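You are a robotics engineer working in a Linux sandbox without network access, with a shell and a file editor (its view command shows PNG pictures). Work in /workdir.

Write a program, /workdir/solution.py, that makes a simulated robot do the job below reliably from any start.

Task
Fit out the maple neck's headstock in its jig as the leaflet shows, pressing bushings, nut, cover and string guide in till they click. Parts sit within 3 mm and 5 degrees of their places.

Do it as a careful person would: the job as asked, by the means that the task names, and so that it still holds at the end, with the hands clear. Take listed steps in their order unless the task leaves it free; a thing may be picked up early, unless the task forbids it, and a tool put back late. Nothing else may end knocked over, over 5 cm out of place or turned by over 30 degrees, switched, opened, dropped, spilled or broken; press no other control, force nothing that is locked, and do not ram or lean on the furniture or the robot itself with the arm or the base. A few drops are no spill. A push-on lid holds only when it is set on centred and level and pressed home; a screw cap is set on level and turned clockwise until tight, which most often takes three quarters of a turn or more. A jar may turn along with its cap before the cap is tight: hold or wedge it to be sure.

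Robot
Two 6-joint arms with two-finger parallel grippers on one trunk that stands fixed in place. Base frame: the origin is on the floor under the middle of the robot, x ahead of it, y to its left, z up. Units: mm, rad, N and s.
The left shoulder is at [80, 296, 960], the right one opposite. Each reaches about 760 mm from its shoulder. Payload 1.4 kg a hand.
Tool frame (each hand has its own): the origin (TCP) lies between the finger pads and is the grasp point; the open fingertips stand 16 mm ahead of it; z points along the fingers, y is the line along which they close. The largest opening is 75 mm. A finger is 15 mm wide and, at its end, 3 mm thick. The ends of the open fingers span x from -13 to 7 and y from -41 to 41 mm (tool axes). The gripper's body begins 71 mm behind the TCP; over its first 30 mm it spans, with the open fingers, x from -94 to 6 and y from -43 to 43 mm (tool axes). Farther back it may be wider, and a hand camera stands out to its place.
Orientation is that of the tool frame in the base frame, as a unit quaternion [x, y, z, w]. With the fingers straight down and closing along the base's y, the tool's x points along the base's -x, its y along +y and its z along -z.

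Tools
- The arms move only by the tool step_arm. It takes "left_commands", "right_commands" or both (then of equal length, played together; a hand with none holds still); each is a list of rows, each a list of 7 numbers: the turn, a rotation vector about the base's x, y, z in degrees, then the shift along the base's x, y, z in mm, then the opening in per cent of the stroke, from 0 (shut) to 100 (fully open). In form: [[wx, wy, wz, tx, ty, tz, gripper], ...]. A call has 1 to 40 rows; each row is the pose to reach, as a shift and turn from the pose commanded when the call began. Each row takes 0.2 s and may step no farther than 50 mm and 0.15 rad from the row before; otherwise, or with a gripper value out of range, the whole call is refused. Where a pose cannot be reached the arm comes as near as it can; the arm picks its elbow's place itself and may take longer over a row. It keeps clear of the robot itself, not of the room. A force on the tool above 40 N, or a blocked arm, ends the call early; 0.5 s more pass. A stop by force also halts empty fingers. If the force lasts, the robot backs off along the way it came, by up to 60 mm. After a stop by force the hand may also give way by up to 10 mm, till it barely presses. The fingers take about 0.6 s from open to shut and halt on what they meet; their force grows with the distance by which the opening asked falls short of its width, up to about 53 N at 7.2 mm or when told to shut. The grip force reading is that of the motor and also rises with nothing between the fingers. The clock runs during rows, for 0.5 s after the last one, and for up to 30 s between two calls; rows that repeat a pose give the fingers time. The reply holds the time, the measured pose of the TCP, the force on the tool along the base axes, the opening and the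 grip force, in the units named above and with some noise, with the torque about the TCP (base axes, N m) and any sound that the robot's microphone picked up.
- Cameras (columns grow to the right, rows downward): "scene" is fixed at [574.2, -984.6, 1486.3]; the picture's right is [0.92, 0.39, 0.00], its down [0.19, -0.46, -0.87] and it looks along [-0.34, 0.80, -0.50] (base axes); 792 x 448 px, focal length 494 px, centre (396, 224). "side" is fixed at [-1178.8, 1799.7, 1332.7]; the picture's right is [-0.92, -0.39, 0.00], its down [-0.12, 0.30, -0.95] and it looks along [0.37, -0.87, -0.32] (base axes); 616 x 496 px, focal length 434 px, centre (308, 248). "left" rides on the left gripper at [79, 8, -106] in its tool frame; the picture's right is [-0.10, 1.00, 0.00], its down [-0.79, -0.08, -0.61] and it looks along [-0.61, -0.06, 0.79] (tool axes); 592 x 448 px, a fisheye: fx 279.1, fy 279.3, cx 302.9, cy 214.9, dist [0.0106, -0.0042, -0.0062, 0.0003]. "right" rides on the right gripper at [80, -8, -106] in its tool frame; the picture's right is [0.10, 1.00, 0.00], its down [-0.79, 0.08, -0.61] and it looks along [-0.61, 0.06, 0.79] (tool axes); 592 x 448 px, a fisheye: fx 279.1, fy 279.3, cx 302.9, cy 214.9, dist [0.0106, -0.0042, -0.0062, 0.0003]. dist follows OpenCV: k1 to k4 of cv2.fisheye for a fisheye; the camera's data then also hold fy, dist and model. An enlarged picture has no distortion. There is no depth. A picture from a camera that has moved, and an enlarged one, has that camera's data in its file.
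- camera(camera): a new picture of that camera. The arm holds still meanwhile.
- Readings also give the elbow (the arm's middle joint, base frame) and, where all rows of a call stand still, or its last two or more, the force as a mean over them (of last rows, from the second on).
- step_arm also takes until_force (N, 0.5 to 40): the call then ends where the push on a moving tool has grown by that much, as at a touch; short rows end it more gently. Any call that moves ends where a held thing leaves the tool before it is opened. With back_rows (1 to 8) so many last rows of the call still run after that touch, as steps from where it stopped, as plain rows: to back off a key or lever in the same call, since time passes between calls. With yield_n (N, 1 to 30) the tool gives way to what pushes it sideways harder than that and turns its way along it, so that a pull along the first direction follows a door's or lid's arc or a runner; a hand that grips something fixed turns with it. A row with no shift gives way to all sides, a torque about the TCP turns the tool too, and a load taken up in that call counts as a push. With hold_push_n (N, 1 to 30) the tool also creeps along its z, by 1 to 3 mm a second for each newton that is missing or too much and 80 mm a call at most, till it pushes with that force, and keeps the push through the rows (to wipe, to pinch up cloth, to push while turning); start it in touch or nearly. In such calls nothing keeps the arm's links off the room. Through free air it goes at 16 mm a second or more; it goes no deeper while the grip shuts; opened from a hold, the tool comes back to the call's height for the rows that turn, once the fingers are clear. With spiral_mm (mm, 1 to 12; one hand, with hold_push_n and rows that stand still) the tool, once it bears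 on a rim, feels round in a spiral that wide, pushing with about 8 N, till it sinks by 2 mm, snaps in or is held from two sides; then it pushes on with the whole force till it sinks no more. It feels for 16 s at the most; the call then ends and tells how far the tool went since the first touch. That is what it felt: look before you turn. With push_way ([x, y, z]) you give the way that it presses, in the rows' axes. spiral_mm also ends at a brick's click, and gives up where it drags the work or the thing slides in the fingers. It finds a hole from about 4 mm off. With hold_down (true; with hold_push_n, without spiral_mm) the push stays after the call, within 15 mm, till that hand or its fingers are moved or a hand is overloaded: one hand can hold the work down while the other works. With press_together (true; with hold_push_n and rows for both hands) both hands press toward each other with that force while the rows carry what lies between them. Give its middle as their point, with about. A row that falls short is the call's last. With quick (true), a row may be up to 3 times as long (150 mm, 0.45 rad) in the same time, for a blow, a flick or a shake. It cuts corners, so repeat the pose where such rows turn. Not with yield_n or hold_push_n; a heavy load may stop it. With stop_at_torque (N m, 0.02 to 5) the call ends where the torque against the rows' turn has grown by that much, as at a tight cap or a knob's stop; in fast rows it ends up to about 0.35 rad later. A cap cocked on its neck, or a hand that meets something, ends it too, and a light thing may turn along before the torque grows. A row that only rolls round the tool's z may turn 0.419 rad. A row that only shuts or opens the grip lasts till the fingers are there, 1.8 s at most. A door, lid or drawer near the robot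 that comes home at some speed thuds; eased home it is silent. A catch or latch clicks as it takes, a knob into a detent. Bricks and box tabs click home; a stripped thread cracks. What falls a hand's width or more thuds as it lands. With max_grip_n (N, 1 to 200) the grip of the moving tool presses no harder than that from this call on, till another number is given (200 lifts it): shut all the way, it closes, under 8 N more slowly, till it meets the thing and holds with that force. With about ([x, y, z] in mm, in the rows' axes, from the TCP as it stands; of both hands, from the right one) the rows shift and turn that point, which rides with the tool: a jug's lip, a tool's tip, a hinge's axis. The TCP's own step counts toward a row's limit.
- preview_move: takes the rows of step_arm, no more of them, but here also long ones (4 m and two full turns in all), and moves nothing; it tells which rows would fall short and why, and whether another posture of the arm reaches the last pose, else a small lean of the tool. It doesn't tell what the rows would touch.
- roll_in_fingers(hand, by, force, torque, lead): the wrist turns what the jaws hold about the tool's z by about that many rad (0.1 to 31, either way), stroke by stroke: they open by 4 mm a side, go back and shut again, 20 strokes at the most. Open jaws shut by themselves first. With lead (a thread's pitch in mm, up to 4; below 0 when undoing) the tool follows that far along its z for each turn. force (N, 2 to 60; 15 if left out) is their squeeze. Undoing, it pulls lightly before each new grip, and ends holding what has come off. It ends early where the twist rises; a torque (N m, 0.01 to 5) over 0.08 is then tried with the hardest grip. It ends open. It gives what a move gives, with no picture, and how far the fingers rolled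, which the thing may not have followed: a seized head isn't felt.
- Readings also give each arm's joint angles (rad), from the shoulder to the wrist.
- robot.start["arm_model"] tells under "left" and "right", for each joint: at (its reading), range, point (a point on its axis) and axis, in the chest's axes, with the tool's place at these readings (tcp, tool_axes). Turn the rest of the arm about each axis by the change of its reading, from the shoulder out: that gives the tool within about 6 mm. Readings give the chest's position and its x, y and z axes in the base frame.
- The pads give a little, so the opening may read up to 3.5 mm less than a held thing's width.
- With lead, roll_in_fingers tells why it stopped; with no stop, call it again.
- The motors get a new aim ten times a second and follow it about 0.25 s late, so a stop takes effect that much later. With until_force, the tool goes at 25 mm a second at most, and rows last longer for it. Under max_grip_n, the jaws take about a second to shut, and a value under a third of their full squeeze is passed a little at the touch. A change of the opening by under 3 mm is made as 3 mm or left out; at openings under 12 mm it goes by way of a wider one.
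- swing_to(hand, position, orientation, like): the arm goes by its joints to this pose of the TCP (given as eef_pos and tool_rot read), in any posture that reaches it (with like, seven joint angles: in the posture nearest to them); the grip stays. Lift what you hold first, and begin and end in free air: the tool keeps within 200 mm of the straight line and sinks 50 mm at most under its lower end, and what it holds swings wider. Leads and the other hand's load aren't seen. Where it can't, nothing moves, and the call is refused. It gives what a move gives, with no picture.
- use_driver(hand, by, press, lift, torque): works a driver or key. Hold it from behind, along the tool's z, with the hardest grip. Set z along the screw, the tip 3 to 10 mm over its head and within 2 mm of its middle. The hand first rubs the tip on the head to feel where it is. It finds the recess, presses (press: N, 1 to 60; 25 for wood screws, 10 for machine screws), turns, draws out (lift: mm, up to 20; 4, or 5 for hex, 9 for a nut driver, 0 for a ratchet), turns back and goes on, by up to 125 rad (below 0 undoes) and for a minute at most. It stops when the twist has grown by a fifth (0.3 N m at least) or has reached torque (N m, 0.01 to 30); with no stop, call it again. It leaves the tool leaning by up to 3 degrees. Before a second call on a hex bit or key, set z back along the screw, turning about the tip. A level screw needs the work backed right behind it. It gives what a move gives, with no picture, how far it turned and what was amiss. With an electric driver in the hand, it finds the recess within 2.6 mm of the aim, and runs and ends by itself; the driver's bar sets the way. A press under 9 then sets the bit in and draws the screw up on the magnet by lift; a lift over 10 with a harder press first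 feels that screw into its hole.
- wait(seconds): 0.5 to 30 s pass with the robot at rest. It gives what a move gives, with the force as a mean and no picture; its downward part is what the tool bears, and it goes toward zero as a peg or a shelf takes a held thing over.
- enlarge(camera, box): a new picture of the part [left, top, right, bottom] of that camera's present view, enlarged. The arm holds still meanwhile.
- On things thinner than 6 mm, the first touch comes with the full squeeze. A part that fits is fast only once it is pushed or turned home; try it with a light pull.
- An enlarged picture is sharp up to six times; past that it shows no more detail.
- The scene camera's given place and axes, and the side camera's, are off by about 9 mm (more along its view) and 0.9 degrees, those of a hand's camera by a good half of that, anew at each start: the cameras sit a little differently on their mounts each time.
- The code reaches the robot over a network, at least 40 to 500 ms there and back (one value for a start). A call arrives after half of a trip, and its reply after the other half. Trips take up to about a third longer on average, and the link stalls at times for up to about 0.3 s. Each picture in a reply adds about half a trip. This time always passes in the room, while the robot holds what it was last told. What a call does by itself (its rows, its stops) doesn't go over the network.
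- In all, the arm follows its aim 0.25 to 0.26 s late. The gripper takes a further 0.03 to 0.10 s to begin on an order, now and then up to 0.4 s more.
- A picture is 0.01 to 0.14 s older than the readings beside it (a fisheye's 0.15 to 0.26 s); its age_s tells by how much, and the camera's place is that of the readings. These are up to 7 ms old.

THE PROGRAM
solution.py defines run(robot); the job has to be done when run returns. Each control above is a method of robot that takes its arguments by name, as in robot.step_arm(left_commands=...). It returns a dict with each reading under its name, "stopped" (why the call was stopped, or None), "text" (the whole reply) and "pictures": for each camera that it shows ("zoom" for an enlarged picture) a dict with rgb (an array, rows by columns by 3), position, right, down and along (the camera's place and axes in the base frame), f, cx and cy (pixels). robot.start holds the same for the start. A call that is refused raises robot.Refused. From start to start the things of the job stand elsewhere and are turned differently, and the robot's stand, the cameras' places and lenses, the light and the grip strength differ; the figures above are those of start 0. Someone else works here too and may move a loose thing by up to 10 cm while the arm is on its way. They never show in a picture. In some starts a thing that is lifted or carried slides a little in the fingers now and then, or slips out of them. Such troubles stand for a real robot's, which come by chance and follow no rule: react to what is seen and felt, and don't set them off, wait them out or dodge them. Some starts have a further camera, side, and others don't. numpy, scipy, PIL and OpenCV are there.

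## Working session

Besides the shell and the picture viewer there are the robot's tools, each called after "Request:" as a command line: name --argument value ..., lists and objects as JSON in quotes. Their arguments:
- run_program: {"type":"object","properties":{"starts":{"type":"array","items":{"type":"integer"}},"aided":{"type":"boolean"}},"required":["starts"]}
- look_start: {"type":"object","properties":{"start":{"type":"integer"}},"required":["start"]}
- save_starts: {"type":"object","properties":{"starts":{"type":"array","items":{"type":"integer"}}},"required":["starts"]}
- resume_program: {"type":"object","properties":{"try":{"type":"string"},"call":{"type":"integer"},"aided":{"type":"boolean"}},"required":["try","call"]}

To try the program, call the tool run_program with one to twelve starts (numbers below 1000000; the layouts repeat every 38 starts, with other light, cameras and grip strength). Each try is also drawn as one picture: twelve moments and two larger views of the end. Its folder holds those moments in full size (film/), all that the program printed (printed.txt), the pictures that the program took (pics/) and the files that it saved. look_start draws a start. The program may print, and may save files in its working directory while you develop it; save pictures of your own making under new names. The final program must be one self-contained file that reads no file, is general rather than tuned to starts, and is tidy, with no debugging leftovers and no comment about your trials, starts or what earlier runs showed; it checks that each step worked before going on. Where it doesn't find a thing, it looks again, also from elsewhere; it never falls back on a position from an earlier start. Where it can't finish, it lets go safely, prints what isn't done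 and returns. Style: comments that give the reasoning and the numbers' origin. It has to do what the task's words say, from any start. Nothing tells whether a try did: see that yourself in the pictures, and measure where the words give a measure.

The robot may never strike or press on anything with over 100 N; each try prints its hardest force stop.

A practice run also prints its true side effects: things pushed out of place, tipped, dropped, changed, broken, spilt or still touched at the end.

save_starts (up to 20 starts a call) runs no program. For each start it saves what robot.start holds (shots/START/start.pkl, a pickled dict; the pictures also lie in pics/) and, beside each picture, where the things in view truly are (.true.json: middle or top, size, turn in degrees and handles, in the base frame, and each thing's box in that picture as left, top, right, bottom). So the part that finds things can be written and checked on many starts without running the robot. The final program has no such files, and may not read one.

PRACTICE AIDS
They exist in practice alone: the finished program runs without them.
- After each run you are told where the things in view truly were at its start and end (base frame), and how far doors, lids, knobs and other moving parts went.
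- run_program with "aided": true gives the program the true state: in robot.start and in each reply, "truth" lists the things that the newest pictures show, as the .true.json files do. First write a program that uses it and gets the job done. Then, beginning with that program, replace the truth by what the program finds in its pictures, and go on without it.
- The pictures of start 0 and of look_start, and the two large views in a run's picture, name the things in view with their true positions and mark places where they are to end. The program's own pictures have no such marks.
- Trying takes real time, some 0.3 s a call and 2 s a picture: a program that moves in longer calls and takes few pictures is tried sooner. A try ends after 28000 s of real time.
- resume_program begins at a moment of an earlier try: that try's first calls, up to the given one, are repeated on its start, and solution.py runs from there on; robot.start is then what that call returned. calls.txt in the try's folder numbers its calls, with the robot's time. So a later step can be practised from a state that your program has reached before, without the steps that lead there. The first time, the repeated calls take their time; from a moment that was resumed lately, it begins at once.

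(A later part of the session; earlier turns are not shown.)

```bash
cd /workdir && diff -ru dev/src_old12 dev/src
```

```text
diff -ru dev/src_old12/d_arm.py dev/src/d_arm.py
--- dev/src_old12/d_arm.py	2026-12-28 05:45:17.053917836 +0000
+++ dev/src/d_arm.py	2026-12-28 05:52:27.733690505 +0000
@@ -74,6 +74,8 @@
     FRICTION = np.array([4.3, 20, 9, 9, 8.3, 7.3]) / 1000
     DROOP = np.array([0, 3.2, 3, 0.4, 0, 0]) / 1000  # and its weight carries it this much farther down.
     STIFFNESS = np.array([80, 80, 80, 10, 10, 10])  # N m / rad, from pressing on the bench
+    STRAIGHT = 0.24  # at this angle of the elbow the arm is stretched out
+    FLEX = np.array([0, -0.5, 1, -0.5, 0, 0])  # these turns of the joints draw the hand in without turning it
 
     def __init__(self, robot, side, calibration):
         self.robot, self.side, self.calibration = robot, side, calibration
@@ -81,7 +83,7 @@
         chest = shift(*start['chest position'])
         self.home = np.array(model['at'])[self.JOINTS]
         self.limits = np.array(model['range'])[self.JOINTS]
-        self.limits[2, 0] = 0.24  # here the elbow is stretched out
+        self.limits[2, 0] = self.STRAIGHT
         self.pivots = carry(chest, model['point'])[self.JOINTS]
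         self.axes = unit(np.array(model['axis'])[self.JOINTS])
         self.twists = np.zeros((6, 4, 4))  # each joint's motion as a matrix, for Rodrigues' formula
@@ -147,6 +149,16 @@
         lever = jacobian[..., 4, :] * middle[..., :1] - jacobian[..., 3, :] * middle[..., 1:2] - jacobian[..., 2, :]
         return zero + sag * lever / 100 + play * sense
 
+    def trim(self, q):
+        """A measure (rad squared) of how far a nearly stretched arm falls short of its reading.
+
+        A zero error of the wrist's pitch would shift the fingertips outward by 250 mm a rad. Sightings
+        show nine tenths of that taken back, by turns of the joints that are right to the first order
+        only. So, with links of 258 mm, an elbow that reads as bent by b reaches as if it were bent by
+        hypot(b, trim / b), where trim = 2 * shift / 258.
+        """
+        return 1.7 * self.calibration.value[self.side][3] * np.cos(q[..., :1])
+
     def base(self):
         shoulder = shift(*self.pivots[0])
         return shoulder @ nudge(self.calibration.value[self.side][18:24]) @ inv(shoulder)
@@ -161,7 +173,15 @@
 
     def joints(self, state=None):
         q, sense = state or self.state()
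-        return q + self.slip(q, sense)
+        bend = max(q[2] - self.STRAIGHT, 0.1)
+        return q + self.slip(q, sense) + self.FLEX * (np.hypot(bend, self.trim(q) / bend) - bend)
+
+    def readings(self, q, sense):
+        """The inverse of `joints`; and how far the elbow stays from where stretching gains no more reach."""
+        q = q - self.slip(q, sense)
+        bend, trim = q[..., 2:3] - self.STRAIGHT, np.abs(self.trim(q))
+        read = np.sqrt((bend ** 2 + np.sqrt(np.maximum(bend ** 4 - 4 * trim ** 2, 0))) / 2)
+        return q + self.FLEX * (np.maximum(read, np.sqrt(trim)) - bend), (read - np.sqrt(trim))[..., 0]
 
     def tool(self, state=None):
         return self.base() @ self.forward(self.joints(state))[0]
@@ -175,13 +195,12 @@
 
     def room(self, T):
         """How far (rad) the joints would stay from their stops at the pose(s); below 0 if out of reach."""
-        q = np.nan_to_num(self.angles(T), nan=9.0)
-        q = q - self.slip(q, 0)
-        # More things count as stops. With the elbow under 0.5 rad the hand lies several mm off its reading.
+        q, spare = self.readings(np.nan_to_num(self.angles(T), nan=9.0), 0)
+        # More things count as stops. With the elbow under 0.5 rad the hand can't be placed to a mm.
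         # With the wrist within 175 mm of the arm's base, the camera may meet that base; short of x = 145, the trunk.
         wrist = norm((T @ (0, 0, -115, 1))[..., :2] - self.pivots[0, :2])
         return np.min([*np.moveaxis(np.minimum(q - self.limits[:, 0], self.limits[:, 1] - q), -1, 0),
-                       q[..., 2] - 0.5, (wrist - 175) / 100, ((T @ self.mount)[..., 0, 3] - 145) / 100], 0)
+                       spare, q[..., 2] - 0.5, (wrist - 175) / 100, ((T @ self.mount)[..., 0, 3] - 145) / 100], 0)
 
     # ---- moving
 
@@ -224,7 +243,7 @@
         self.force, force = force[-1], force + (0, 0, self.load)
         wrench = np.c_[force, np.cross(T[:, :3, :3] @ point, force)]
         bend = (wrench[:, None] @ jacobian)[:, 0] / 1000 / self.STIFFNESS
-        readings = path - self.slip(path, np.array(senses))
+        readings = self.readings(path, np.array(senses))[0]
         self.meant, aims = readings[-1], readings + self.FRICTION * senses - self.DROOP + bend
         return list(np.clip(aims, *(self.limits + (0.01, -0.01)).T))
 
diff -ru dev/src_old12/e_world.py dev/src/e_world.py
--- dev/src_old12/e_world.py	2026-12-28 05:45:17.053969646 +0000
+++ dev/src/e_world.py	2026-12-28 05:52:27.735804825 +0000
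@@ -66,6 +66,7 @@
         self.opening, self.top = self.width + 10, self.shape.points[:, 2].max()
         self.middle = np.array([0, 0, self.height / 2])
         self.radius = norm(self.shape.points - self.middle).max()
+        self.scene = max(48, 40 + self.radius)  # a picture of this radius also shows enough of what it sits in
         self.rests = [spin(*turn) @ shift(*-self.middle) for turn in [(0, 0)] + self.falls]
         self.rests = [raised(T, -self.shape.bottom(T)) for T in self.rests]
         self.grasps = np.array([[pinch(self.height, self.tips, tilt, yaw) for yaw in YAWS] for tilt in TILTS])
diff -ru dev/src_old12/f_job.py dev/src/f_job.py
--- dev/src_old12/f_job.py	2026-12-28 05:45:17.053698396 +0000
+++ dev/src/f_job.py	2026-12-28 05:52:27.734350885 +0000
@@ -217,13 +217,15 @@
 
     def seek(self, kind):
         """Look for the parts of a kind that have just got lost."""
-        for part in self.lost(kind):
-            if part.last is not None:
-                for T in part.homes[::-1]:
-                    if part.T is None and norm((part.last - T[:3, 3])[:2]) < 60:
-                        self.visit(self.nearer_arm(part.last), part, T, 8)
+        parts = [part for part in self.lost(kind) if part.last is not None]
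+        for part in parts:
+            for T in part.homes[::-1]:
+                if part.T is None and norm((part.last - T[:3, 3])[:2]) < 60:
+                    self.visit(self.nearer_arm(part.last), part, T, 8)
+        for part in parts:
+            if part.T is None:
                 self.hunt(kind, part.last, closely=True)
-                part.last = None
+            part.last = None
 
     def survey(self):
         """Find all the parts: those of the rack at their places there, the machine heads on the bench."""
diff -ru dev/src_old12/g_hands.py dev/src/g_hands.py
--- dev/src_old12/g_hands.py	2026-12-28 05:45:17.053988926 +0000
+++ dev/src/g_hands.py	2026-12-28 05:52:27.735369335 +0000
@@ -107,15 +107,25 @@
         cost = awkwardness(self.bench, arm, arm.part, raised(goals, 3) @ inv(arm.held), BENCH)
         self.set_down(arm, goals[(cost + norm(goals[:, :3, 3] - arm.tool()[:3, 3]) / 500).argmin()])
 
+    @staticmethod
+    def refit(base, view):
+        """The pose of the jig or the neck as a view shows it; its known pose if too little of it shows."""
+        spread = (2, 2, 0.5, 0.003, 0.003, 0.005)
+        fit = Fit(base.shape, [view], base.T, spread, 3.0)
+        if fit.support < 0.85:  # from 3 mm off, it may have settled on neighbouring edges
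+            wider = Fit(base.shape, [view], search(base.shape, view, [base.T], 8)[0], spread, 1.5)
+            print('   wider', s6(inv(base.T) @ wider.T), '%.2f %d' % (wider.support, wider.count), s6(inv(base.T) @ fit.T), '%.2f %d' % (fit.support, fit.count))  # DEV
+            fit = wider if wider.merit > fit.merit + 20 else fit
+        print('   line' if view.arm.part is None else '   base', s6(inv(base.T) @ fit.T), '%.2f %d' % (fit.support, fit.count))  # DEV
+        return fit.T if fit.support > 0.5 else base.T
+
     def aim(self, arm, kind, base, seat):
         """From one picture: the held part's place in the fingers, its seat, and where it must enter."""
         view, shown = self.regard(arm)
         if not shown:
             raise Failure(f'the {kind.name} has turned in the fingers')
         view.cover(kind.shape, view.tool @ arm.held)
-        fit = Fit(base.shape, [view], base.T, (1.5, 1.5, 0.6, 0.004, 0.004, 0.005), 3.0)
-        print('   base', s6(inv(base.T) @ fit.T), '%.2f %d' % (fit.support, fit.count))  # DEV
-        seen = fit.T if fit.support > 0.5 else base.T
+        seen = self.refit(base, view)
         goal = seen @ seat
         if kind is not BUSHINGS:
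             return goal, goal
@@ -211,7 +221,7 @@
         votes = []  # One view can be fooled: by a glint, or by a part that stands higher up and nearer.
         for yaw in (-35, 35, 0):
             self.go(arm, vantage(arm, seat[:3, 3], 70, 5, yaw))
-            view = self.lined_up(arm, base, (inv(base.T) @ seat)[:3, 3], 48)
+            view = self.lined_up(arm, base, (inv(base.T) @ seat)[:3, 3], part.kind.scene)
             votes.append(self.is_seated([view], part, raised(seat, 1.5))
                          or self.read(view, part, raised(seat, 2), 8) and self.stands_in(part, seat))
             if sum(votes) == 2:
@@ -230,7 +240,7 @@
         point = np.array([(back + front) / 2 - np.clip(tool[2, 0] / 0.15, -1, 1) * 4.5, 0, end])  # their lower end
         arm.opening = kind.opening
         self.go(arm, raised(tool, 26))
-        view = self.lined_up(arm, base, (inv(base.T) @ seat)[:3, 3], 48)
+        view = self.lined_up(arm, base, (inv(base.T) @ seat)[:3, 3], kind.scene)
         goal = inv(view.error) @ shift(*top[:3, 3] - carry(tool, point)) @ tool
         arm.grip(kind.opening if kind.press else 0)
         arm.land(raised(goal, 4), point, (1.0, 1.8))
@@ -254,14 +264,8 @@
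     def lined_up(self, arm, base, point, size):
         """A view of a point of the base, its pose corrected by how the base itself shows in it."""
         view = self.bench.mask(arm.look(around(carry(base.T, point), size)))
-        fit = Fit(base.shape, [view], base.T, (2, 2, 0.5, 0.003, 0.003, 0.005), 3.0)
-        if fit.support < 0.6:
-            wider = locate(base.shape, view, base.T, carry(base.T, point), 12, 0)
-            fit = max(fit, wider, key=lambda other: other.support)
-        print('   line', s6(inv(base.T) @ fit.T), '%.2f %d' % (fit.support, fit.count))  # DEV
-        if fit.support > 0.5:
-            view.error = base.T @ inv(fit.T)
-            view.T, view.tool = view.error @ view.T, view.error @ view.tool
+        view.error = base.T @ inv(self.refit(base, view))
+        view.T, view.tool = view.error @ view.T, view.error @ view.tool
         return view
 
     def views_of(self, base, point):
@@ -282,7 +286,8 @@
         fit = Fit(kind.shape, views, seat, spread, 1.5, seat[2, 3] + kind.entry + 0.7)
         off = six_of(inv(seat) @ fit.T)
         print('   seated', kind.name, s6(inv(seat) @ fit.T), '%.2f %d' % (fit.support, fit.count))  # DEV
-        if fit.support > 0.55 and norm(off[:2]) < 2 and abs(off[2]) < within and norm(off[3:]) < 0.07:
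+        # In a single view, a part that stands too high may seem to be shifted instead.
+        if fit.support > 0.55 and norm(off[:2]) < 1 + len(views) and abs(off[2]) < within and norm(off[3:]) < 0.07:
             part.T = seat @ shift(*off[:2])
             return True
         return False
@@ -296,7 +301,7 @@
                 with contextlib.suppress(Stopped):
                     self.press(arm, part, base, seat)
         part.T = seat
-        seen = self.is_seated([self.lined_up(arm, base, point, 48)], part, seat)
+        seen = self.is_seated([self.lined_up(arm, base, point, kind.scene)], part, seat)
         if not (seen if kind.press is None else arm.clicked):
             if not self.is_seated(self.views_of(base, point), part, seat, 2.0 if kind.press is None else 0.6):
                 raise Failure(f'the {kind.name} is not home')
diff -ru dev/src_old12/i_run.py dev/src/i_run.py
--- dev/src_old12/i_run.py	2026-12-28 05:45:17.054020656 +0000
+++ dev/src/i_run.py	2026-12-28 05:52:27.736572225 +0000
@@ -21,7 +21,12 @@
                     self.install(kind, base, seat)
             views = self.views_of(base, middle)
             astray = [part for part in parts if not self.is_seated(views, part, base.T @ part.seat)]
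-            if not astray or kind.press is not None:
+            if kind.press is not None:  # these have clicked, or were seen to be home
+                return
+            # Handling a part that is well seated can only do harm, so a doubt is first checked from close by.
+            astray = [part for part in astray
+                      if not self.is_seated(self.views_of(base, part.seat[:3, 3]), part, base.T @ part.seat)]
+            if not astray:
                 return
             for part in astray:
                 part.lose(part.T[:3, 3])
```

Request:
run_program --starts '[21,25,190,170,165,160,59,63,58,60,61,62]' --aided true

```text
start 21: the program ran to its end; ended at 1870 s after 1028 calls; force stops 0; side effects: none; picture: runs/059_start21/film.png
truly, at the start (base frame, mm): fretted maple neck middle [315.0, 38.0, 753.0], turned -91.0 degrees; gold machine head middle [431.0, -23.0, 760.0], turned 107.0 degrees; gold machine head middle [421.0, -79.0, 760.0], turned -96.0 degrees; gold machine head middle [412.0, -129.0, 760.0], turned -81.0 degrees; gold machine head middle [357.0, -369.0, 760.0], turned 67.0 degrees; gold machine head middle [412.0, -242.0, 760.0], turned -111.0 degrees; gold machine head middle [524.0, -378.0, 760.0], turned -47.0 degrees; gold bushing middle [422.0, 358.0, 757.0], turned -86.0 degrees; gold bushing middle [425.0, 313.0, 757.0], turned -90.0 degrees; gold bushing middle [414.0, 277.0, 757.0], turned -85.0 degrees; gold bushing middle [414.0, 243.0, 757.0], turned -90.0 degrees; gold bushing middle [420.0, 195.0, 757.0], turned -83.0 degrees; gold bushing middle [435.0, 153.0, 757.0], turned -93.0 degrees; truss rod cover middle [425.0, 115.0, 753.0], turned -90.0 degrees; silver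 string guide middle [425.0, 73.0, 753.0], turned -90.0 degrees; white string nut middle [425.0, 37.0, 757.0], turned -90.0 degrees
truly, at the end (base frame, mm): fretted maple neck middle [525.0, 3.0, 784.0], turned -90.0 degrees; gold machine head middle [491.0, -253.0, 777.0], turned 90.0 degrees; gold machine head middle [559.0, -290.0, 777.0], turned -90.0 degrees; gold machine head middle [559.0, -214.0, 777.0], turned -90.0 degrees; gold machine head middle [491.0, -214.0, 777.0], turned 90.0 degrees; gold machine head middle [559.0, -252.0, 777.0], turned -90.0 degrees; gold machine head middle [491.0, -291.0, 777.0], turned 90.0 degrees; gold bushing middle [503.0, -290.0, 783.0], turned -60.0 degrees; gold bushing middle [545.0, -214.0, 783.0], turned -135.0 degrees; gold bushing middle [545.0, -252.0, 783.0], turned 143.0 degrees; gold bushing middle [545.0, -290.0, 783.0], turned -165.0 degrees; gold bushing middle [503.0, -252.0, 783.0], turned 114.0 degrees; gold bushing middle [503.0, -214.0, 783.0], turned -169.0 degrees; truss rod cover middle [525.0, -176.0, 783.0], turned -89.0 degrees; silver string guide middle [524.0, -233.0, 786.0], turned -135.0 degrees; white string nut middle [525.0, -138.0, 797.0], turned -90.0 degrees
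The headstock is fitted out.
calls 1028 pics 188 real 1364 s cpu 120 s

start 25: the program ran to its end; ended at 1876 s after 985 calls; force stops 0; side effects: none; picture: runs/059_start25/film.png
truly, at the start (base frame, mm): fretted maple neck middle [415.0, 14.0, 753.0], turned -90.0 degrees; gold machine head middle [513.0, -35.0, 760.0], turned -69.0 degrees; gold machine head middle [541.0, -87.0, 760.0], turned 102.0 degrees; gold machine head middle [532.0, -152.0, 760.0], turned -94.0 degrees; gold machine head middle [454.0, -348.0, 760.0], turned 111.0 degrees; gold machine head middle [496.0, -213.0, 760.0], turned -12.0 degrees; gold machine head middle [536.0, -350.0, 760.0], turned -104.0 degrees; gold bushing middle [534.0, 347.0, 757.0], turned -86.0 degrees; gold bushing middle [517.0, 307.0, 757.0], turned -86.0 degrees; gold bushing middle [536.0, 271.0, 757.0], turned -87.0 degrees; gold bushing middle [525.0, 239.0, 757.0], turned -90.0 degrees; gold bushing middle [538.0, 200.0, 757.0], turned -91.0 degrees; gold bushing middle [525.0, 165.0, 757.0], turned -74.0 degrees; truss rod cover middle [525.0, 115.0, 753.0], turned -90.0 degrees; white string nut middle [525.0, 47.0, 757.0], turned -92.0 degrees
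truly, at the end (base frame, mm): fretted maple neck middle [624.0, 2.0, 784.0], turned -90.0 degrees; gold machine head middle [659.0, -291.0, 777.0], turned -90.0 degrees; gold machine head middle [591.0, -215.0, 777.0], turned 90.0 degrees; gold machine head middle [659.0, -253.0, 777.0], turned -90.0 degrees; gold machine head middle [591.0, -253.0, 777.0], turned 90.0 degrees; gold machine head middle [591.0, -291.0, 777.0], turned 90.0 degrees; gold machine head middle [659.0, -215.0, 777.0], turned -90.0 degrees; gold bushing middle [645.0, -291.0, 783.0], turned 168.0 degrees; gold bushing middle [603.0, -215.0, 783.0], turned 165.0 degrees; gold bushing middle [603.0, -291.0, 783.0], turned -175.0 degrees; gold bushing middle [603.0, -253.0, 783.0], turned -164.0 degrees; gold bushing middle [645.0, -253.0, 783.0], turned 179.0 degrees; gold bushing middle [645.0, -215.0, 783.0], turned -121.0 degrees; truss rod cover middle [624.0, -177.0, 783.0], turned -90.0 degrees; silver string guide middle [624.0, -234.0, 786.0], turned 132.0 degrees; white string nut middle [624.0, -138.0, 797.0], turned -90.0 degrees
The headstock is fitted out.
calls 985 pics 241 real 1352 s cpu 141 s

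start 190: the program ran to its end; ended at 2038 s after 974 calls; force stops 0; side effects: none; picture: runs/059_start190/film.png
truly, at the start (base frame, mm): fretted maple neck middle [406.0, 137.0, 753.0], turned -90.0 degrees; gold machine head middle [500.0, 94.0, 760.0], turned -75.0 degrees; gold machine head middle [508.0, 4.0, 760.0], turned -113.0 degrees; gold machine head middle [575.0, -28.0, 760.0], turned 179.0 degrees; gold machine head middle [534.0, -140.0, 760.0], turned -105.0 degrees; gold machine head middle [704.0, -242.0, 760.0], turned -175.0 degrees; gold machine head middle [530.0, -186.0, 760.0], turned 97.0 degrees; gold bushing middle [537.0, 444.0, 757.0], turned -85.0 degrees; gold bushing middle [525.0, 413.0, 757.0], turned -90.0 degrees; gold bushing middle [525.0, 376.0, 757.0], turned -90.0 degrees; gold bushing middle [535.0, 343.0, 757.0], turned -84.0 degrees; gold bushing middle [523.0, 311.0, 757.0], turned -77.0 degrees; gold bushing middle [514.0, 262.0, 757.0], turned -92.0 degrees; truss rod cover middle [525.0, 215.0, 753.0], turned -90.0 degrees; silver string guide middle [525.0, 173.0, 753.0], turned -90.0 degrees; white string nut middle [525.0, 137.0, 757.0], turned -90.0 degrees
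truly, at the end (base frame, mm): fretted maple neck middle [625.0, 102.0, 784.0], turned -90.0 degrees; gold machine head middle [659.0, -153.0, 777.0], turned -90.0 degrees; gold machine head middle [659.0, -191.0, 777.0], turned -90.0 degrees; gold machine head middle [591.0, -153.0, 777.0], turned 90.0 degrees; gold machine head middle [659.0, -115.0, 777.0], turned -90.0 degrees; gold machine head middle [591.0, -191.0, 777.0], turned 90.0 degrees; gold machine head middle [591.0, -115.0, 777.0], turned 90.0 degrees; gold bushing middle [604.0, -153.0, 783.0], turned -173.0 degrees; gold bushing middle [646.0, -115.0, 783.0], turned 76.0 degrees; gold bushing middle [646.0, -191.0, 783.0], turned 165.0 degrees; gold bushing middle [604.0, -115.0, 783.0], turned 169.0 degrees; gold bushing middle [604.0, -191.0, 783.0], turned -105.0 degrees; gold bushing middle [646.0, -153.0, 783.0], turned -168.0 degrees; truss rod cover middle [625.0, -77.0, 783.0], turned -90.0 degrees; silver string guide middle [625.0, -134.0, 786.0], turned -135.0 degrees; white string nut middle [625.0, -38.0, 797.0], turned -90.0 degrees
The headstock is fitted out.
calls 974 pics 200 real 1405 s cpu 159 s

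start 170: the program ran to its end; ended at 1593 s after 732 calls; force stops 0; side effects: none; picture: runs/059_start170/film.png
truly, at the start (base frame, mm): fretted maple neck middle [382.0, -55.0, 753.0], turned -88.0 degrees; gold machine head middle [526.0, -150.0, 764.0], turned -156.0 degrees; gold machine head middle [468.0, -126.0, 760.0], turned -103.0 degrees; gold machine head middle [522.0, 105.0, 760.0], turned -2.0 degrees; gold machine head middle [474.0, -236.0, 760.0], turned 32.0 degrees; gold machine head middle [502.0, -379.0, 760.0], turned -7.0 degrees; gold machine head middle [368.0, -440.0, 760.0], turned 102.0 degrees; gold bushing middle [464.0, 295.0, 757.0], turned -82.0 degrees; gold bushing middle [467.0, 263.0, 757.0], turned -81.0 degrees; gold bushing middle [468.0, 232.0, 757.0], turned -88.0 degrees; gold bushing middle [468.0, 185.0, 757.0], turned -85.0 degrees; gold bushing middle [463.0, 146.0, 757.0], turned -93.0 degrees; gold bushing middle [466.0, 103.0, 757.0], turned -98.0 degrees; truss rod cover middle [475.0, 65.0, 753.0], turned -90.0 degrees; silver string guide middle [475.0, 23.0, 753.0], turned -90.0 degrees; white string nut middle [475.0, -13.0, 757.0], turned -90.0 degrees
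truly, at the end (base frame, mm): fretted maple neck middle [574.0, -47.0, 784.0], turned -90.0 degrees; gold machine head middle [541.0, -302.0, 777.0], turned 90.0 degrees; gold machine head middle [609.0, -264.0, 777.0], turned -90.0 degrees; gold machine head middle [541.0, -340.0, 777.0], turned 90.0 degrees; gold machine head middle [609.0, -340.0, 777.0], turned -90.0 degrees; gold machine head middle [609.0, -302.0, 777.0], turned -90.0 degrees; gold machine head middle [541.0, -264.0, 777.0], turned 90.0 degrees; gold bushing middle [554.0, -340.0, 783.0], turned -155.0 degrees; gold bushing middle [554.0, -302.0, 783.0], turned -125.0 degrees; gold bushing middle [554.0, -264.0, 783.0], turned -120.0 degrees; gold bushing middle [596.0, -340.0, 783.0], turned 171.0 degrees; gold bushing middle [596.0, -302.0, 783.0], turned -167.0 degrees; gold bushing middle [596.0, -264.0, 783.0], turned -151.0 degrees; truss rod cover middle [575.0, -226.0, 783.0], turned -89.0 degrees; silver string guide middle [575.0, -283.0, 786.0], turned -120.0 degrees; white string nut middle [575.0, -187.0, 797.0], turned -90.0 degrees
The headstock is fitted out.
calls 732 pics 173 real 1215 s cpu 166 s

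start 165: the program ran to its end; ended at 1511 s after 797 calls; force stops 0; side effects: none; picture: runs/059_start165/film.png
truly, at the start (base frame, mm): fretted maple neck middle [414.0, -51.0, 753.0], turned -89.0 degrees; gold machine head middle [527.0, -97.0, 760.0], turned 174.0 degrees; gold machine head middle [500.0, -150.0, 760.0], turned -94.0 degrees; gold machine head middle [562.0, -196.0, 763.0], turned -47.0 degrees; gold machine head middle [501.0, -240.0, 760.0], turned 26.0 degrees; gold machine head middle [530.0, -347.0, 760.0], turned -31.0 degrees; gold machine head middle [446.0, -434.0, 760.0], turned 117.0 degrees; gold bushing middle [516.0, 293.0, 757.0], turned -89.0 degrees; gold bushing middle [525.0, 263.0, 757.0], turned -90.0 degrees; gold bushing middle [533.0, 227.0, 757.0], turned -98.0 degrees; gold bushing middle [525.0, 189.0, 757.0], turned -90.0 degrees; gold bushing middle [525.0, 152.0, 757.0], turned -90.0 degrees; gold bushing middle [538.0, 111.0, 757.0], turned -93.0 degrees; truss rod cover middle [525.0, 65.0, 753.0], turned -90.0 degrees; silver string guide middle [525.0, 23.0, 753.0], turned -90.0 degrees; white string nut middle [525.0, -13.0, 757.0], turned -90.0 degrees
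truly, at the end (base frame, mm): fretted maple neck middle [624.0, -47.0, 784.0], turned -90.0 degrees; gold machine head middle [591.0, -303.0, 777.0], turned 90.0 degrees; gold machine head middle [659.0, -265.0, 777.0], turned -90.0 degrees; gold machine head middle [591.0, -341.0, 777.0], turned 90.0 degrees; gold machine head middle [659.0, -341.0, 777.0], turned -90.0 degrees; gold machine head middle [659.0, -303.0, 777.0], turned -90.0 degrees; gold machine head middle [591.0, -265.0, 777.0], turned 90.0 degrees; gold bushing middle [603.0, -302.0, 783.0], turned 166.0 degrees; gold bushing middle [603.0, -264.0, 783.0], turned -150.0 degrees; gold bushing middle [646.0, -340.0, 783.0], turned 176.0 degrees; gold bushing middle [645.0, -264.0, 783.0], turned -151.0 degrees; gold bushing middle [645.0, -302.0, 783.0], turned 177.0 degrees; gold bushing middle [604.0, -340.0, 783.0], turned -153.0 degrees; truss rod cover middle [624.0, -226.0, 783.0], turned -91.0 degrees; silver string guide middle [624.0, -283.0, 786.0], turned -120.0 degrees; white string nut middle [624.0, -188.0, 797.0], turned -90.0 degrees
The headstock is fitted out.
calls 797 pics 164 real 1092 s cpu 98 s

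start 160: the program ran to its end; ended at 1310 s after 650 calls; force stops 0; side effects: none; picture: runs/059_start160/film.png
truly, at the start (base frame, mm): fretted maple neck middle [273.0, -46.0, 753.0], turned -90.0 degrees; gold machine head middle [366.0, -180.0, 760.0], turned -64.0 degrees; gold machine head middle [350.0, -118.0, 760.0], turned -170.0 degrees; gold machine head middle [296.0, -419.0, 760.0], turned 89.0 degrees; gold machine head middle [363.0, -255.0, 760.0], turned -81.0 degrees; gold machine head middle [373.0, -324.0, 760.0], turned -87.0 degrees; gold machine head middle [515.0, -427.0, 760.0], turned 115.0 degrees; gold bushing middle [385.0, 303.0, 757.0], turned -98.0 degrees; gold bushing middle [364.0, 261.0, 757.0], turned -93.0 degrees; gold bushing middle [375.0, 226.0, 757.0], turned -90.0 degrees; gold bushing middle [363.0, 193.0, 757.0], turned -85.0 degrees; gold bushing middle [383.0, 149.0, 757.0], turned -78.0 degrees; gold bushing middle [375.0, 115.0, 757.0], turned -90.0 degrees; truss rod cover middle [375.0, 65.0, 753.0], turned -90.0 degrees; silver string guide middle [375.0, 23.0, 753.0], turned -90.0 degrees; white string nut middle [375.0, -13.0, 757.0], turned -90.0 degrees
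truly, at the end (base frame, mm): fretted maple neck middle [474.0, -47.0, 784.0], turned -90.0 degrees; gold machine head middle [509.0, -303.0, 777.0], turned -90.0 degrees; gold machine head middle [441.0, -341.0, 777.0], turned 90.0 degrees; gold machine head middle [441.0, -265.0, 777.0], turned 90.0 degrees; gold machine head middle [509.0, -265.0, 777.0], turned -90.0 degrees; gold machine head middle [509.0, -341.0, 777.0], turned -90.0 degrees; gold machine head middle [441.0, -303.0, 777.0], turned 90.0 degrees; gold bushing middle [453.0, -264.0, 783.0], turned 124.0 degrees; gold bushing middle [453.0, -340.0, 783.0], turned 132.0 degrees; gold bushing middle [453.0, -302.0, 783.0], turned 151.0 degrees; gold bushing middle [495.0, -340.0, 783.0], turned -113.0 degrees; gold bushing middle [495.0, -302.0, 783.0], turned -93.0 degrees; gold bushing middle [495.0, -264.0, 783.0], turned -105.0 degrees; truss rod cover middle [474.0, -226.0, 783.0], turned -90.0 degrees; silver string guide middle [474.0, -283.0, 786.0], turned -135.0 degrees; white string nut middle [474.0, -187.0, 797.0], turned -90.0 degrees
The headstock is fitted out.
calls 650 pics 149 real 981 s cpu 82 s

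start 59: the program ran to its end; ended at 1525 s after 781 calls; force stops 0; side effects: none; picture: runs/059_start59/film.png
truly, at the start (base frame, mm): fretted maple neck middle [315.0, 38.0, 753.0], turned -91.0 degrees; gold machine head middle [431.0, -23.0, 760.0], turned 107.0 degrees; gold machine head middle [421.0, -79.0, 760.0], turned -96.0 degrees; gold machine head middle [412.0, -129.0, 760.0], turned -81.0 degrees; gold machine head middle [357.0, -369.0, 760.0], turned 67.0 degrees; gold machine head middle [412.0, -242.0, 760.0], turned -111.0 degrees; gold machine head middle [524.0, -378.0, 760.0], turned -47.0 degrees; gold bushing middle [422.0, 358.0, 757.0], turned -86.0 degrees; gold bushing middle [425.0, 313.0, 757.0], turned -90.0 degrees; gold bushing middle [414.0, 277.0, 757.0], turned -85.0 degrees; gold bushing middle [414.0, 243.0, 757.0], turned -90.0 degrees; gold bushing middle [420.0, 195.0, 757.0], turned -83.0 degrees; gold bushing middle [435.0, 153.0, 757.0], turned -93.0 degrees; truss rod cover middle [425.0, 115.0, 753.0], turned -90.0 degrees; silver string guide middle [425.0, 73.0, 753.0], turned -90.0 degrees; white string nut middle [425.0, 37.0, 757.0], turned -90.0 degrees
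truly, at the end (base frame, mm): fretted maple neck middle [524.0, 3.0, 784.0], turned -90.0 degrees; gold machine head middle [491.0, -252.0, 777.0], turned 90.0 degrees; gold machine head middle [559.0, -290.0, 777.0], turned -90.0 degrees; gold machine head middle [559.0, -214.0, 777.0], turned -90.0 degrees; gold machine head middle [491.0, -214.0, 777.0], turned 90.0 degrees; gold machine head middle [559.0, -252.0, 777.0], turned -90.0 degrees; gold machine head middle [491.0, -290.0, 777.0], turned 90.0 degrees; gold bushing middle [503.0, -290.0, 783.0], turned -89.0 degrees; gold bushing middle [545.0, -214.0, 783.0], turned -134.0 degrees; gold bushing middle [545.0, -252.0, 783.0], turned -151.0 degrees; gold bushing middle [545.0, -290.0, 783.0], turned -150.0 degrees; gold bushing middle [503.0, -252.0, 783.0], turned -155.0 degrees; gold bushing middle [503.0, -214.0, 783.0], turned -110.0 degrees; truss rod cover middle [524.0, -176.0, 783.0], turned -88.0 degrees; silver string guide middle [524.0, -233.0, 786.0], turned -136.0 degrees; white string nut middle [524.0, -137.0, 797.0], turned -90.0 degrees
The headstock is fitted out.
calls 781 pics 162 real 1151 s cpu 105 s

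start 63: the program ran to its end; ended at 1606 s after 818 calls; force stops 0; side effects: none; picture: runs/059_start63/film.png
truly, at the start (base frame, mm): fretted maple neck middle [415.0, 14.0, 753.0], turned -90.0 degrees; gold machine head middle [513.0, -35.0, 760.0], turned -69.0 degrees; gold machine head middle [541.0, -87.0, 760.0], turned 102.0 degrees; gold machine head middle [532.0, -152.0, 760.0], turned -94.0 degrees; gold machine head middle [454.0, -348.0, 760.0], turned 111.0 degrees; gold machine head middle [496.0, -213.0, 760.0], turned -12.0 degrees; gold machine head middle [536.0, -350.0, 760.0], turned -104.0 degrees; gold bushing middle [534.0, 347.0, 757.0], turned -86.0 degrees; gold bushing middle [517.0, 307.0, 757.0], turned -86.0 degrees; gold bushing middle [536.0, 271.0, 757.0], turned -87.0 degrees; gold bushing middle [525.0, 239.0, 757.0], turned -90.0 degrees; gold bushing middle [538.0, 200.0, 757.0], turned -91.0 degrees; gold bushing middle [525.0, 165.0, 757.0], turned -74.0 degrees; truss rod cover middle [525.0, 115.0, 753.0], turned -90.0 degrees; white string nut middle [525.0, 47.0, 757.0], turned -92.0 degrees
truly, at the end (base frame, mm): fretted maple neck middle [624.0, 3.0, 784.0], turned -90.0 degrees; gold machine head middle [659.0, -291.0, 777.0], turned -90.0 degrees; gold machine head middle [591.0, -215.0, 777.0], turned 90.0 degrees; gold machine head middle [659.0, -215.0, 777.0], turned -90.0 degrees; gold machine head middle [591.0, -253.0, 777.0], turned 90.0 degrees; gold machine head middle [591.0, -291.0, 777.0], turned 90.0 degrees; gold machine head middle [659.0, -253.0, 777.0], turned -90.0 degrees; gold bushing middle [645.0, -290.0, 783.0], turned 162.0 degrees; gold bushing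 middle [603.0, -290.0, 783.0], turned 168.0 degrees; gold bushing middle [603.0, -252.0, 783.0], turned -177.0 degrees; gold bushing middle [603.0, -214.0, 783.0], turned -149.0 degrees; gold bushing middle [645.0, -252.0, 783.0], turned 180.0 degrees; gold bushing middle [645.0, -214.0, 783.0], turned -149.0 degrees; truss rod cover middle [624.0, -176.0, 783.0], turned -90.0 degrees; silver string guide middle [624.0, -233.0, 786.0], turned -132.0 degrees; white string nut middle [624.0, -138.0, 797.0], turned -90.0 degrees
The headstock is fitted out.
calls 818 pics 161 real 1117 s cpu 96 s

start 58: the program ran to its end; ended at 1618 s after 852 calls; force stops 0; side effects: none; picture: runs/059_start58/film.png
truly, at the start (base frame, mm): fretted maple neck middle [410.0, -37.0, 753.0], turned -91.0 degrees; gold machine head middle [551.0, -12.0, 760.0], turned -78.0 degrees; gold machine head middle [505.0, -76.0, 760.0], turned -123.0 degrees; gold machine head middle [566.0, -109.0, 760.0], turned 163.0 degrees; gold machine head middle [644.0, -373.0, 760.0], turned 127.0 degrees; gold machine head middle [492.0, -176.0, 760.0], turned -30.0 degrees; gold machine head middle [526.0, -321.0, 760.0], turned -105.0 degrees; gold bushing middle [517.0, 353.0, 757.0], turned -94.0 degrees; gold bushing middle [536.0, 317.0, 757.0], turned -86.0 degrees; gold bushing middle [512.0, 275.0, 757.0], turned -91.0 degrees; gold bushing middle [532.0, 235.0, 757.0], turned -93.0 degrees; gold bushing middle [525.0, 202.0, 757.0], turned -90.0 degrees; gold bushing middle [536.0, 165.0, 757.0], turned -94.0 degrees; truss rod cover middle [525.0, 115.0, 753.0], turned -90.0 degrees; white string nut middle [525.0, 37.0, 757.0], turned -90.0 degrees
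truly, at the end (base frame, mm): fretted maple neck middle [624.0, 3.0, 784.0], turned -90.0 degrees; gold machine head middle [659.0, -252.0, 777.0], turned -90.0 degrees; gold machine head middle [591.0, -252.0, 777.0], turned 90.0 degrees; gold machine head middle [591.0, -214.0, 777.0], turned 90.0 degrees; gold machine head middle [591.0, -290.0, 777.0], turned 90.0 degrees; gold machine head middle [659.0, -290.0, 777.0], turned -90.0 degrees; gold machine head middle [659.0, -214.0, 777.0], turned -90.0 degrees; gold bushing middle [646.0, -252.0, 783.0], turned -172.0 degrees; gold bushing middle [646.0, -290.0, 783.0], turned -159.0 degrees; gold bushing middle [646.0, -214.0, 783.0], turned -62.0 degrees; gold bushing middle [604.0, -252.0, 783.0], turned -167.0 degrees; gold bushing middle [604.0, -214.0, 783.0], turned -180.0 degrees; gold bushing middle [604.0, -290.0, 783.0], turned -168.0 degrees; truss rod cover middle [625.0, -176.0, 783.0], turned -90.0 degrees; silver string guide middle [625.0, -233.0, 786.0], turned -134.0 degrees; white string nut middle [624.0, -137.0, 797.0], turned -90.0 degrees
The headstock is fitted out.
calls 852 pics 165 real 1164 s cpu 107 s

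start 60: the program ran to its end; ended at 1782 s after 954 calls; force stops 0; side effects: none; picture: runs/059_start60/film.png
truly, at the start (base frame, mm): fretted maple neck middle [371.0, 101.0, 753.0], turned -90.0 degrees; gold machine head middle [490.0, -141.0, 760.0], turned -74.0 degrees; gold machine head middle [468.0, -69.0, 760.0], turned 169.0 degrees; gold machine head middle [463.0, 75.0, 760.0], turned -146.0 degrees; gold machine head middle [493.0, 8.0, 760.0], turned -152.0 degrees; gold machine head middle [387.0, -286.0, 760.0], turned 102.0 degrees; gold machine head middle [570.0, -289.0, 760.0], turned -40.0 degrees; gold bushing middle [488.0, 446.0, 757.0], turned -87.0 degrees; gold bushing middle [483.0, 415.0, 757.0], turned -86.0 degrees; gold bushing middle [475.0, 376.0, 757.0], turned -90.0 degrees; gold bushing middle [475.0, 339.0, 757.0], turned -90.0 degrees; gold bushing middle [483.0, 299.0, 757.0], turned -82.0 degrees; gold bushing middle [477.0, 257.0, 757.0], turned -99.0 degrees; truss rod cover middle [475.0, 215.0, 753.0], turned -90.0 degrees; silver string guide middle [475.0, 173.0, 753.0], turned -90.0 degrees; white string nut middle [475.0, 137.0, 757.0], turned -90.0 degrees
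truly, at the end (base frame, mm): fretted maple neck middle [575.0, 103.0, 784.0], turned -90.0 degrees; gold machine head middle [609.0, -115.0, 777.0], turned -90.0 degrees; gold machine head middle [541.0, -153.0, 777.0], turned 90.0 degrees; gold machine head middle [541.0, -191.0, 777.0], turned 90.0 degrees; gold machine head middle [609.0, -191.0, 777.0], turned -90.0 degrees; gold machine head middle [541.0, -115.0, 777.0], turned 90.0 degrees; gold machine head middle [609.0, -153.0, 777.0], turned -90.0 degrees; gold bushing middle [554.0, -152.0, 783.0], turned -130.0 degrees; gold bushing middle [554.0, -114.0, 783.0], turned -156.0 degrees; gold bushing middle [596.0, -152.0, 783.0], turned 150.0 degrees; gold bushing middle [596.0, -190.0, 783.0], turned -135.0 degrees; gold bushing middle [596.0, -114.0, 783.0], turned -155.0 degrees; gold bushing middle [554.0, -190.0, 783.0], turned -139.0 degrees; truss rod cover middle [575.0, -76.0, 783.0], turned -90.0 degrees; silver string guide middle [575.0, -133.0, 786.0], turned -121.0 degrees; white string nut middle [575.0, -37.0, 797.0], turned -90.0 degrees
The headstock is fitted out.
calls 954 pics 179 real 1242 s cpu 113 s

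start 61: the program ran to its end; ended at 1923 s after 879 calls; force stops 0; side effects: none; picture: runs/059_start61/film.png
truly, at the start (base frame, mm): fretted maple neck middle [418.0, -69.0, 753.0], turned -89.0 degrees; gold machine head middle [508.0, -47.0, 760.0], turned -88.0 degrees; gold machine head middle [519.0, -3.0, 760.0], turned 98.0 degrees; gold machine head middle [535.0, -134.0, 760.0], turned 54.0 degrees; gold machine head middle [542.0, -216.0, 760.0], turned 116.0 degrees; gold machine head middle [558.0, -370.0, 760.0], turned -127.0 degrees; gold machine head middle [539.0, -276.0, 760.0], turned 138.0 degrees; gold bushing middle [535.0, 361.0, 757.0], turned -102.0 degrees; gold bushing middle [518.0, 319.0, 757.0], turned -96.0 degrees; gold bushing middle [533.0, 282.0, 757.0], turned -75.0 degrees; gold bushing middle [535.0, 247.0, 757.0], turned -94.0 degrees; gold bushing middle [534.0, 208.0, 757.0], turned -83.0 degrees; gold bushing middle [534.0, 155.0, 757.0], turned -83.0 degrees; truss rod cover middle [525.0, 115.0, 753.0], turned -90.0 degrees; silver string guide middle [525.0, 73.0, 753.0], turned -90.0 degrees; white string nut middle [525.0, 37.0, 757.0], turned -90.0 degrees
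truly, at the end (base frame, mm): fretted maple neck middle [625.0, 2.0, 784.0], turned -90.0 degrees; gold machine head middle [659.0, -215.0, 777.0], turned -90.0 degrees; gold machine head middle [591.0, -291.0, 777.0], turned 90.0 degrees; gold machine head middle [591.0, -253.0, 777.0], turned 90.0 degrees; gold machine head middle [591.0, -215.0, 777.0], turned 90.0 degrees; gold machine head middle [659.0, -253.0, 777.0], turned -90.0 degrees; gold machine head middle [660.0, -291.0, 777.0], turned -90.0 degrees; gold bushing middle [604.0, -215.0, 783.0], turned 136.0 degrees; gold bushing middle [646.0, -215.0, 783.0], turned -154.0 degrees; gold bushing middle [647.0, -253.0, 783.0], turned -166.0 degrees; gold bushing middle [647.0, -291.0, 783.0], turned 163.0 degrees; gold bushing middle [605.0, -253.0, 783.0], turned -174.0 degrees; gold bushing middle [605.0, -291.0, 783.0], turned -130.0 degrees; truss rod cover middle [525.0, 115.0, 753.0], turned -90.0 degrees; silver string guide middle [525.0, 73.0, 753.0], turned -90.0 degrees; white string nut middle [627.0, -137.0, 799.0], turned -90.0 degrees
Trouble with the nut: no nut is to be found where the hands can take it.
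Trouble with the nut: no nut is to be found where the hands can take it.
Trouble with the nut: no nut is to be found where the hands can take it.
Trouble with the nut: no nut is to be found where the hands can take it.
Trouble with the nut: no nut is to be found where the hands can take it.
Not done: the nut, the truss rod cover, the string guide
calls 879 pics 259 real 1439 s cpu 276 s

start 62: the program ran to its end; ended at 1560 s after 740 calls; force stops 0; side effects: none; picture: runs/059_start62/film.png
truly, at the start (base frame, mm): fretted maple neck middle [314.0, 141.0, 753.0], turned -88.0 degrees; gold machine head middle [428.0, 45.0, 760.0], turned -93.0 degrees; gold machine head middle [438.0, -13.0, 760.0], turned -93.0 degrees; gold machine head middle [424.0, 85.0, 760.0], turned -86.0 degrees; gold machine head middle [323.0, -282.0, 760.0], turned -177.0 degrees; gold machine head middle [464.0, -90.0, 760.0], turned 151.0 degrees; gold machine head middle [414.0, -114.0, 760.0], turned 13.0 degrees; gold bushing middle [413.0, 449.0, 757.0], turned -85.0 degrees; gold bushing middle [416.0, 416.0, 757.0], turned -90.0 degrees; gold bushing middle [425.0, 376.0, 757.0], turned -90.0 degrees; gold bushing middle [436.0, 333.0, 757.0], turned -82.0 degrees; gold bushing middle [425.0, 302.0, 757.0], turned -90.0 degrees; gold bushing middle [420.0, 256.0, 757.0], turned -92.0 degrees; truss rod cover middle [425.0, 215.0, 753.0], turned -90.0 degrees; silver string guide middle [425.0, 173.0, 753.0], turned -90.0 degrees; white string nut middle [425.0, 137.0, 757.0], turned -90.0 degrees
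truly, at the end (base frame, mm): fretted maple neck middle [526.0, 103.0, 784.0], turned -90.0 degrees; gold machine head middle [559.0, -152.0, 777.0], turned -90.0 degrees; gold machine head middle [559.0, -114.0, 777.0], turned -90.0 degrees; gold machine head middle [491.0, -190.0, 777.0], turned 90.0 degrees; gold machine head middle [559.0, -190.0, 777.0], turned -90.0 degrees; gold machine head middle [491.0, -114.0, 777.0], turned 90.0 degrees; gold machine head middle [491.0, -152.0, 777.0], turned 90.0 degrees; gold bushing middle [505.0, -152.0, 783.0], turned 124.0 degrees; gold bushing middle [505.0, -114.0, 783.0], turned 134.0 degrees; gold bushing middle [547.0, -114.0, 783.0], turned 166.0 degrees; gold bushing middle [547.0, -190.0, 783.0], turned -173.0 degrees; gold bushing middle [547.0, -152.0, 783.0], turned 150.0 degrees; gold bushing middle [505.0, -190.0, 783.0], turned 104.0 degrees; truss rod cover middle [526.0, -76.0, 783.0], turned -90.0 degrees; silver string guide middle [526.0, -133.0, 786.0], turned -134.0 degrees; white string nut middle [526.0, -38.0, 797.0], turned -90.0 degrees
The headstock is fitted out.
calls 740 pics 159 real 1090 s cpu 105 s
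```

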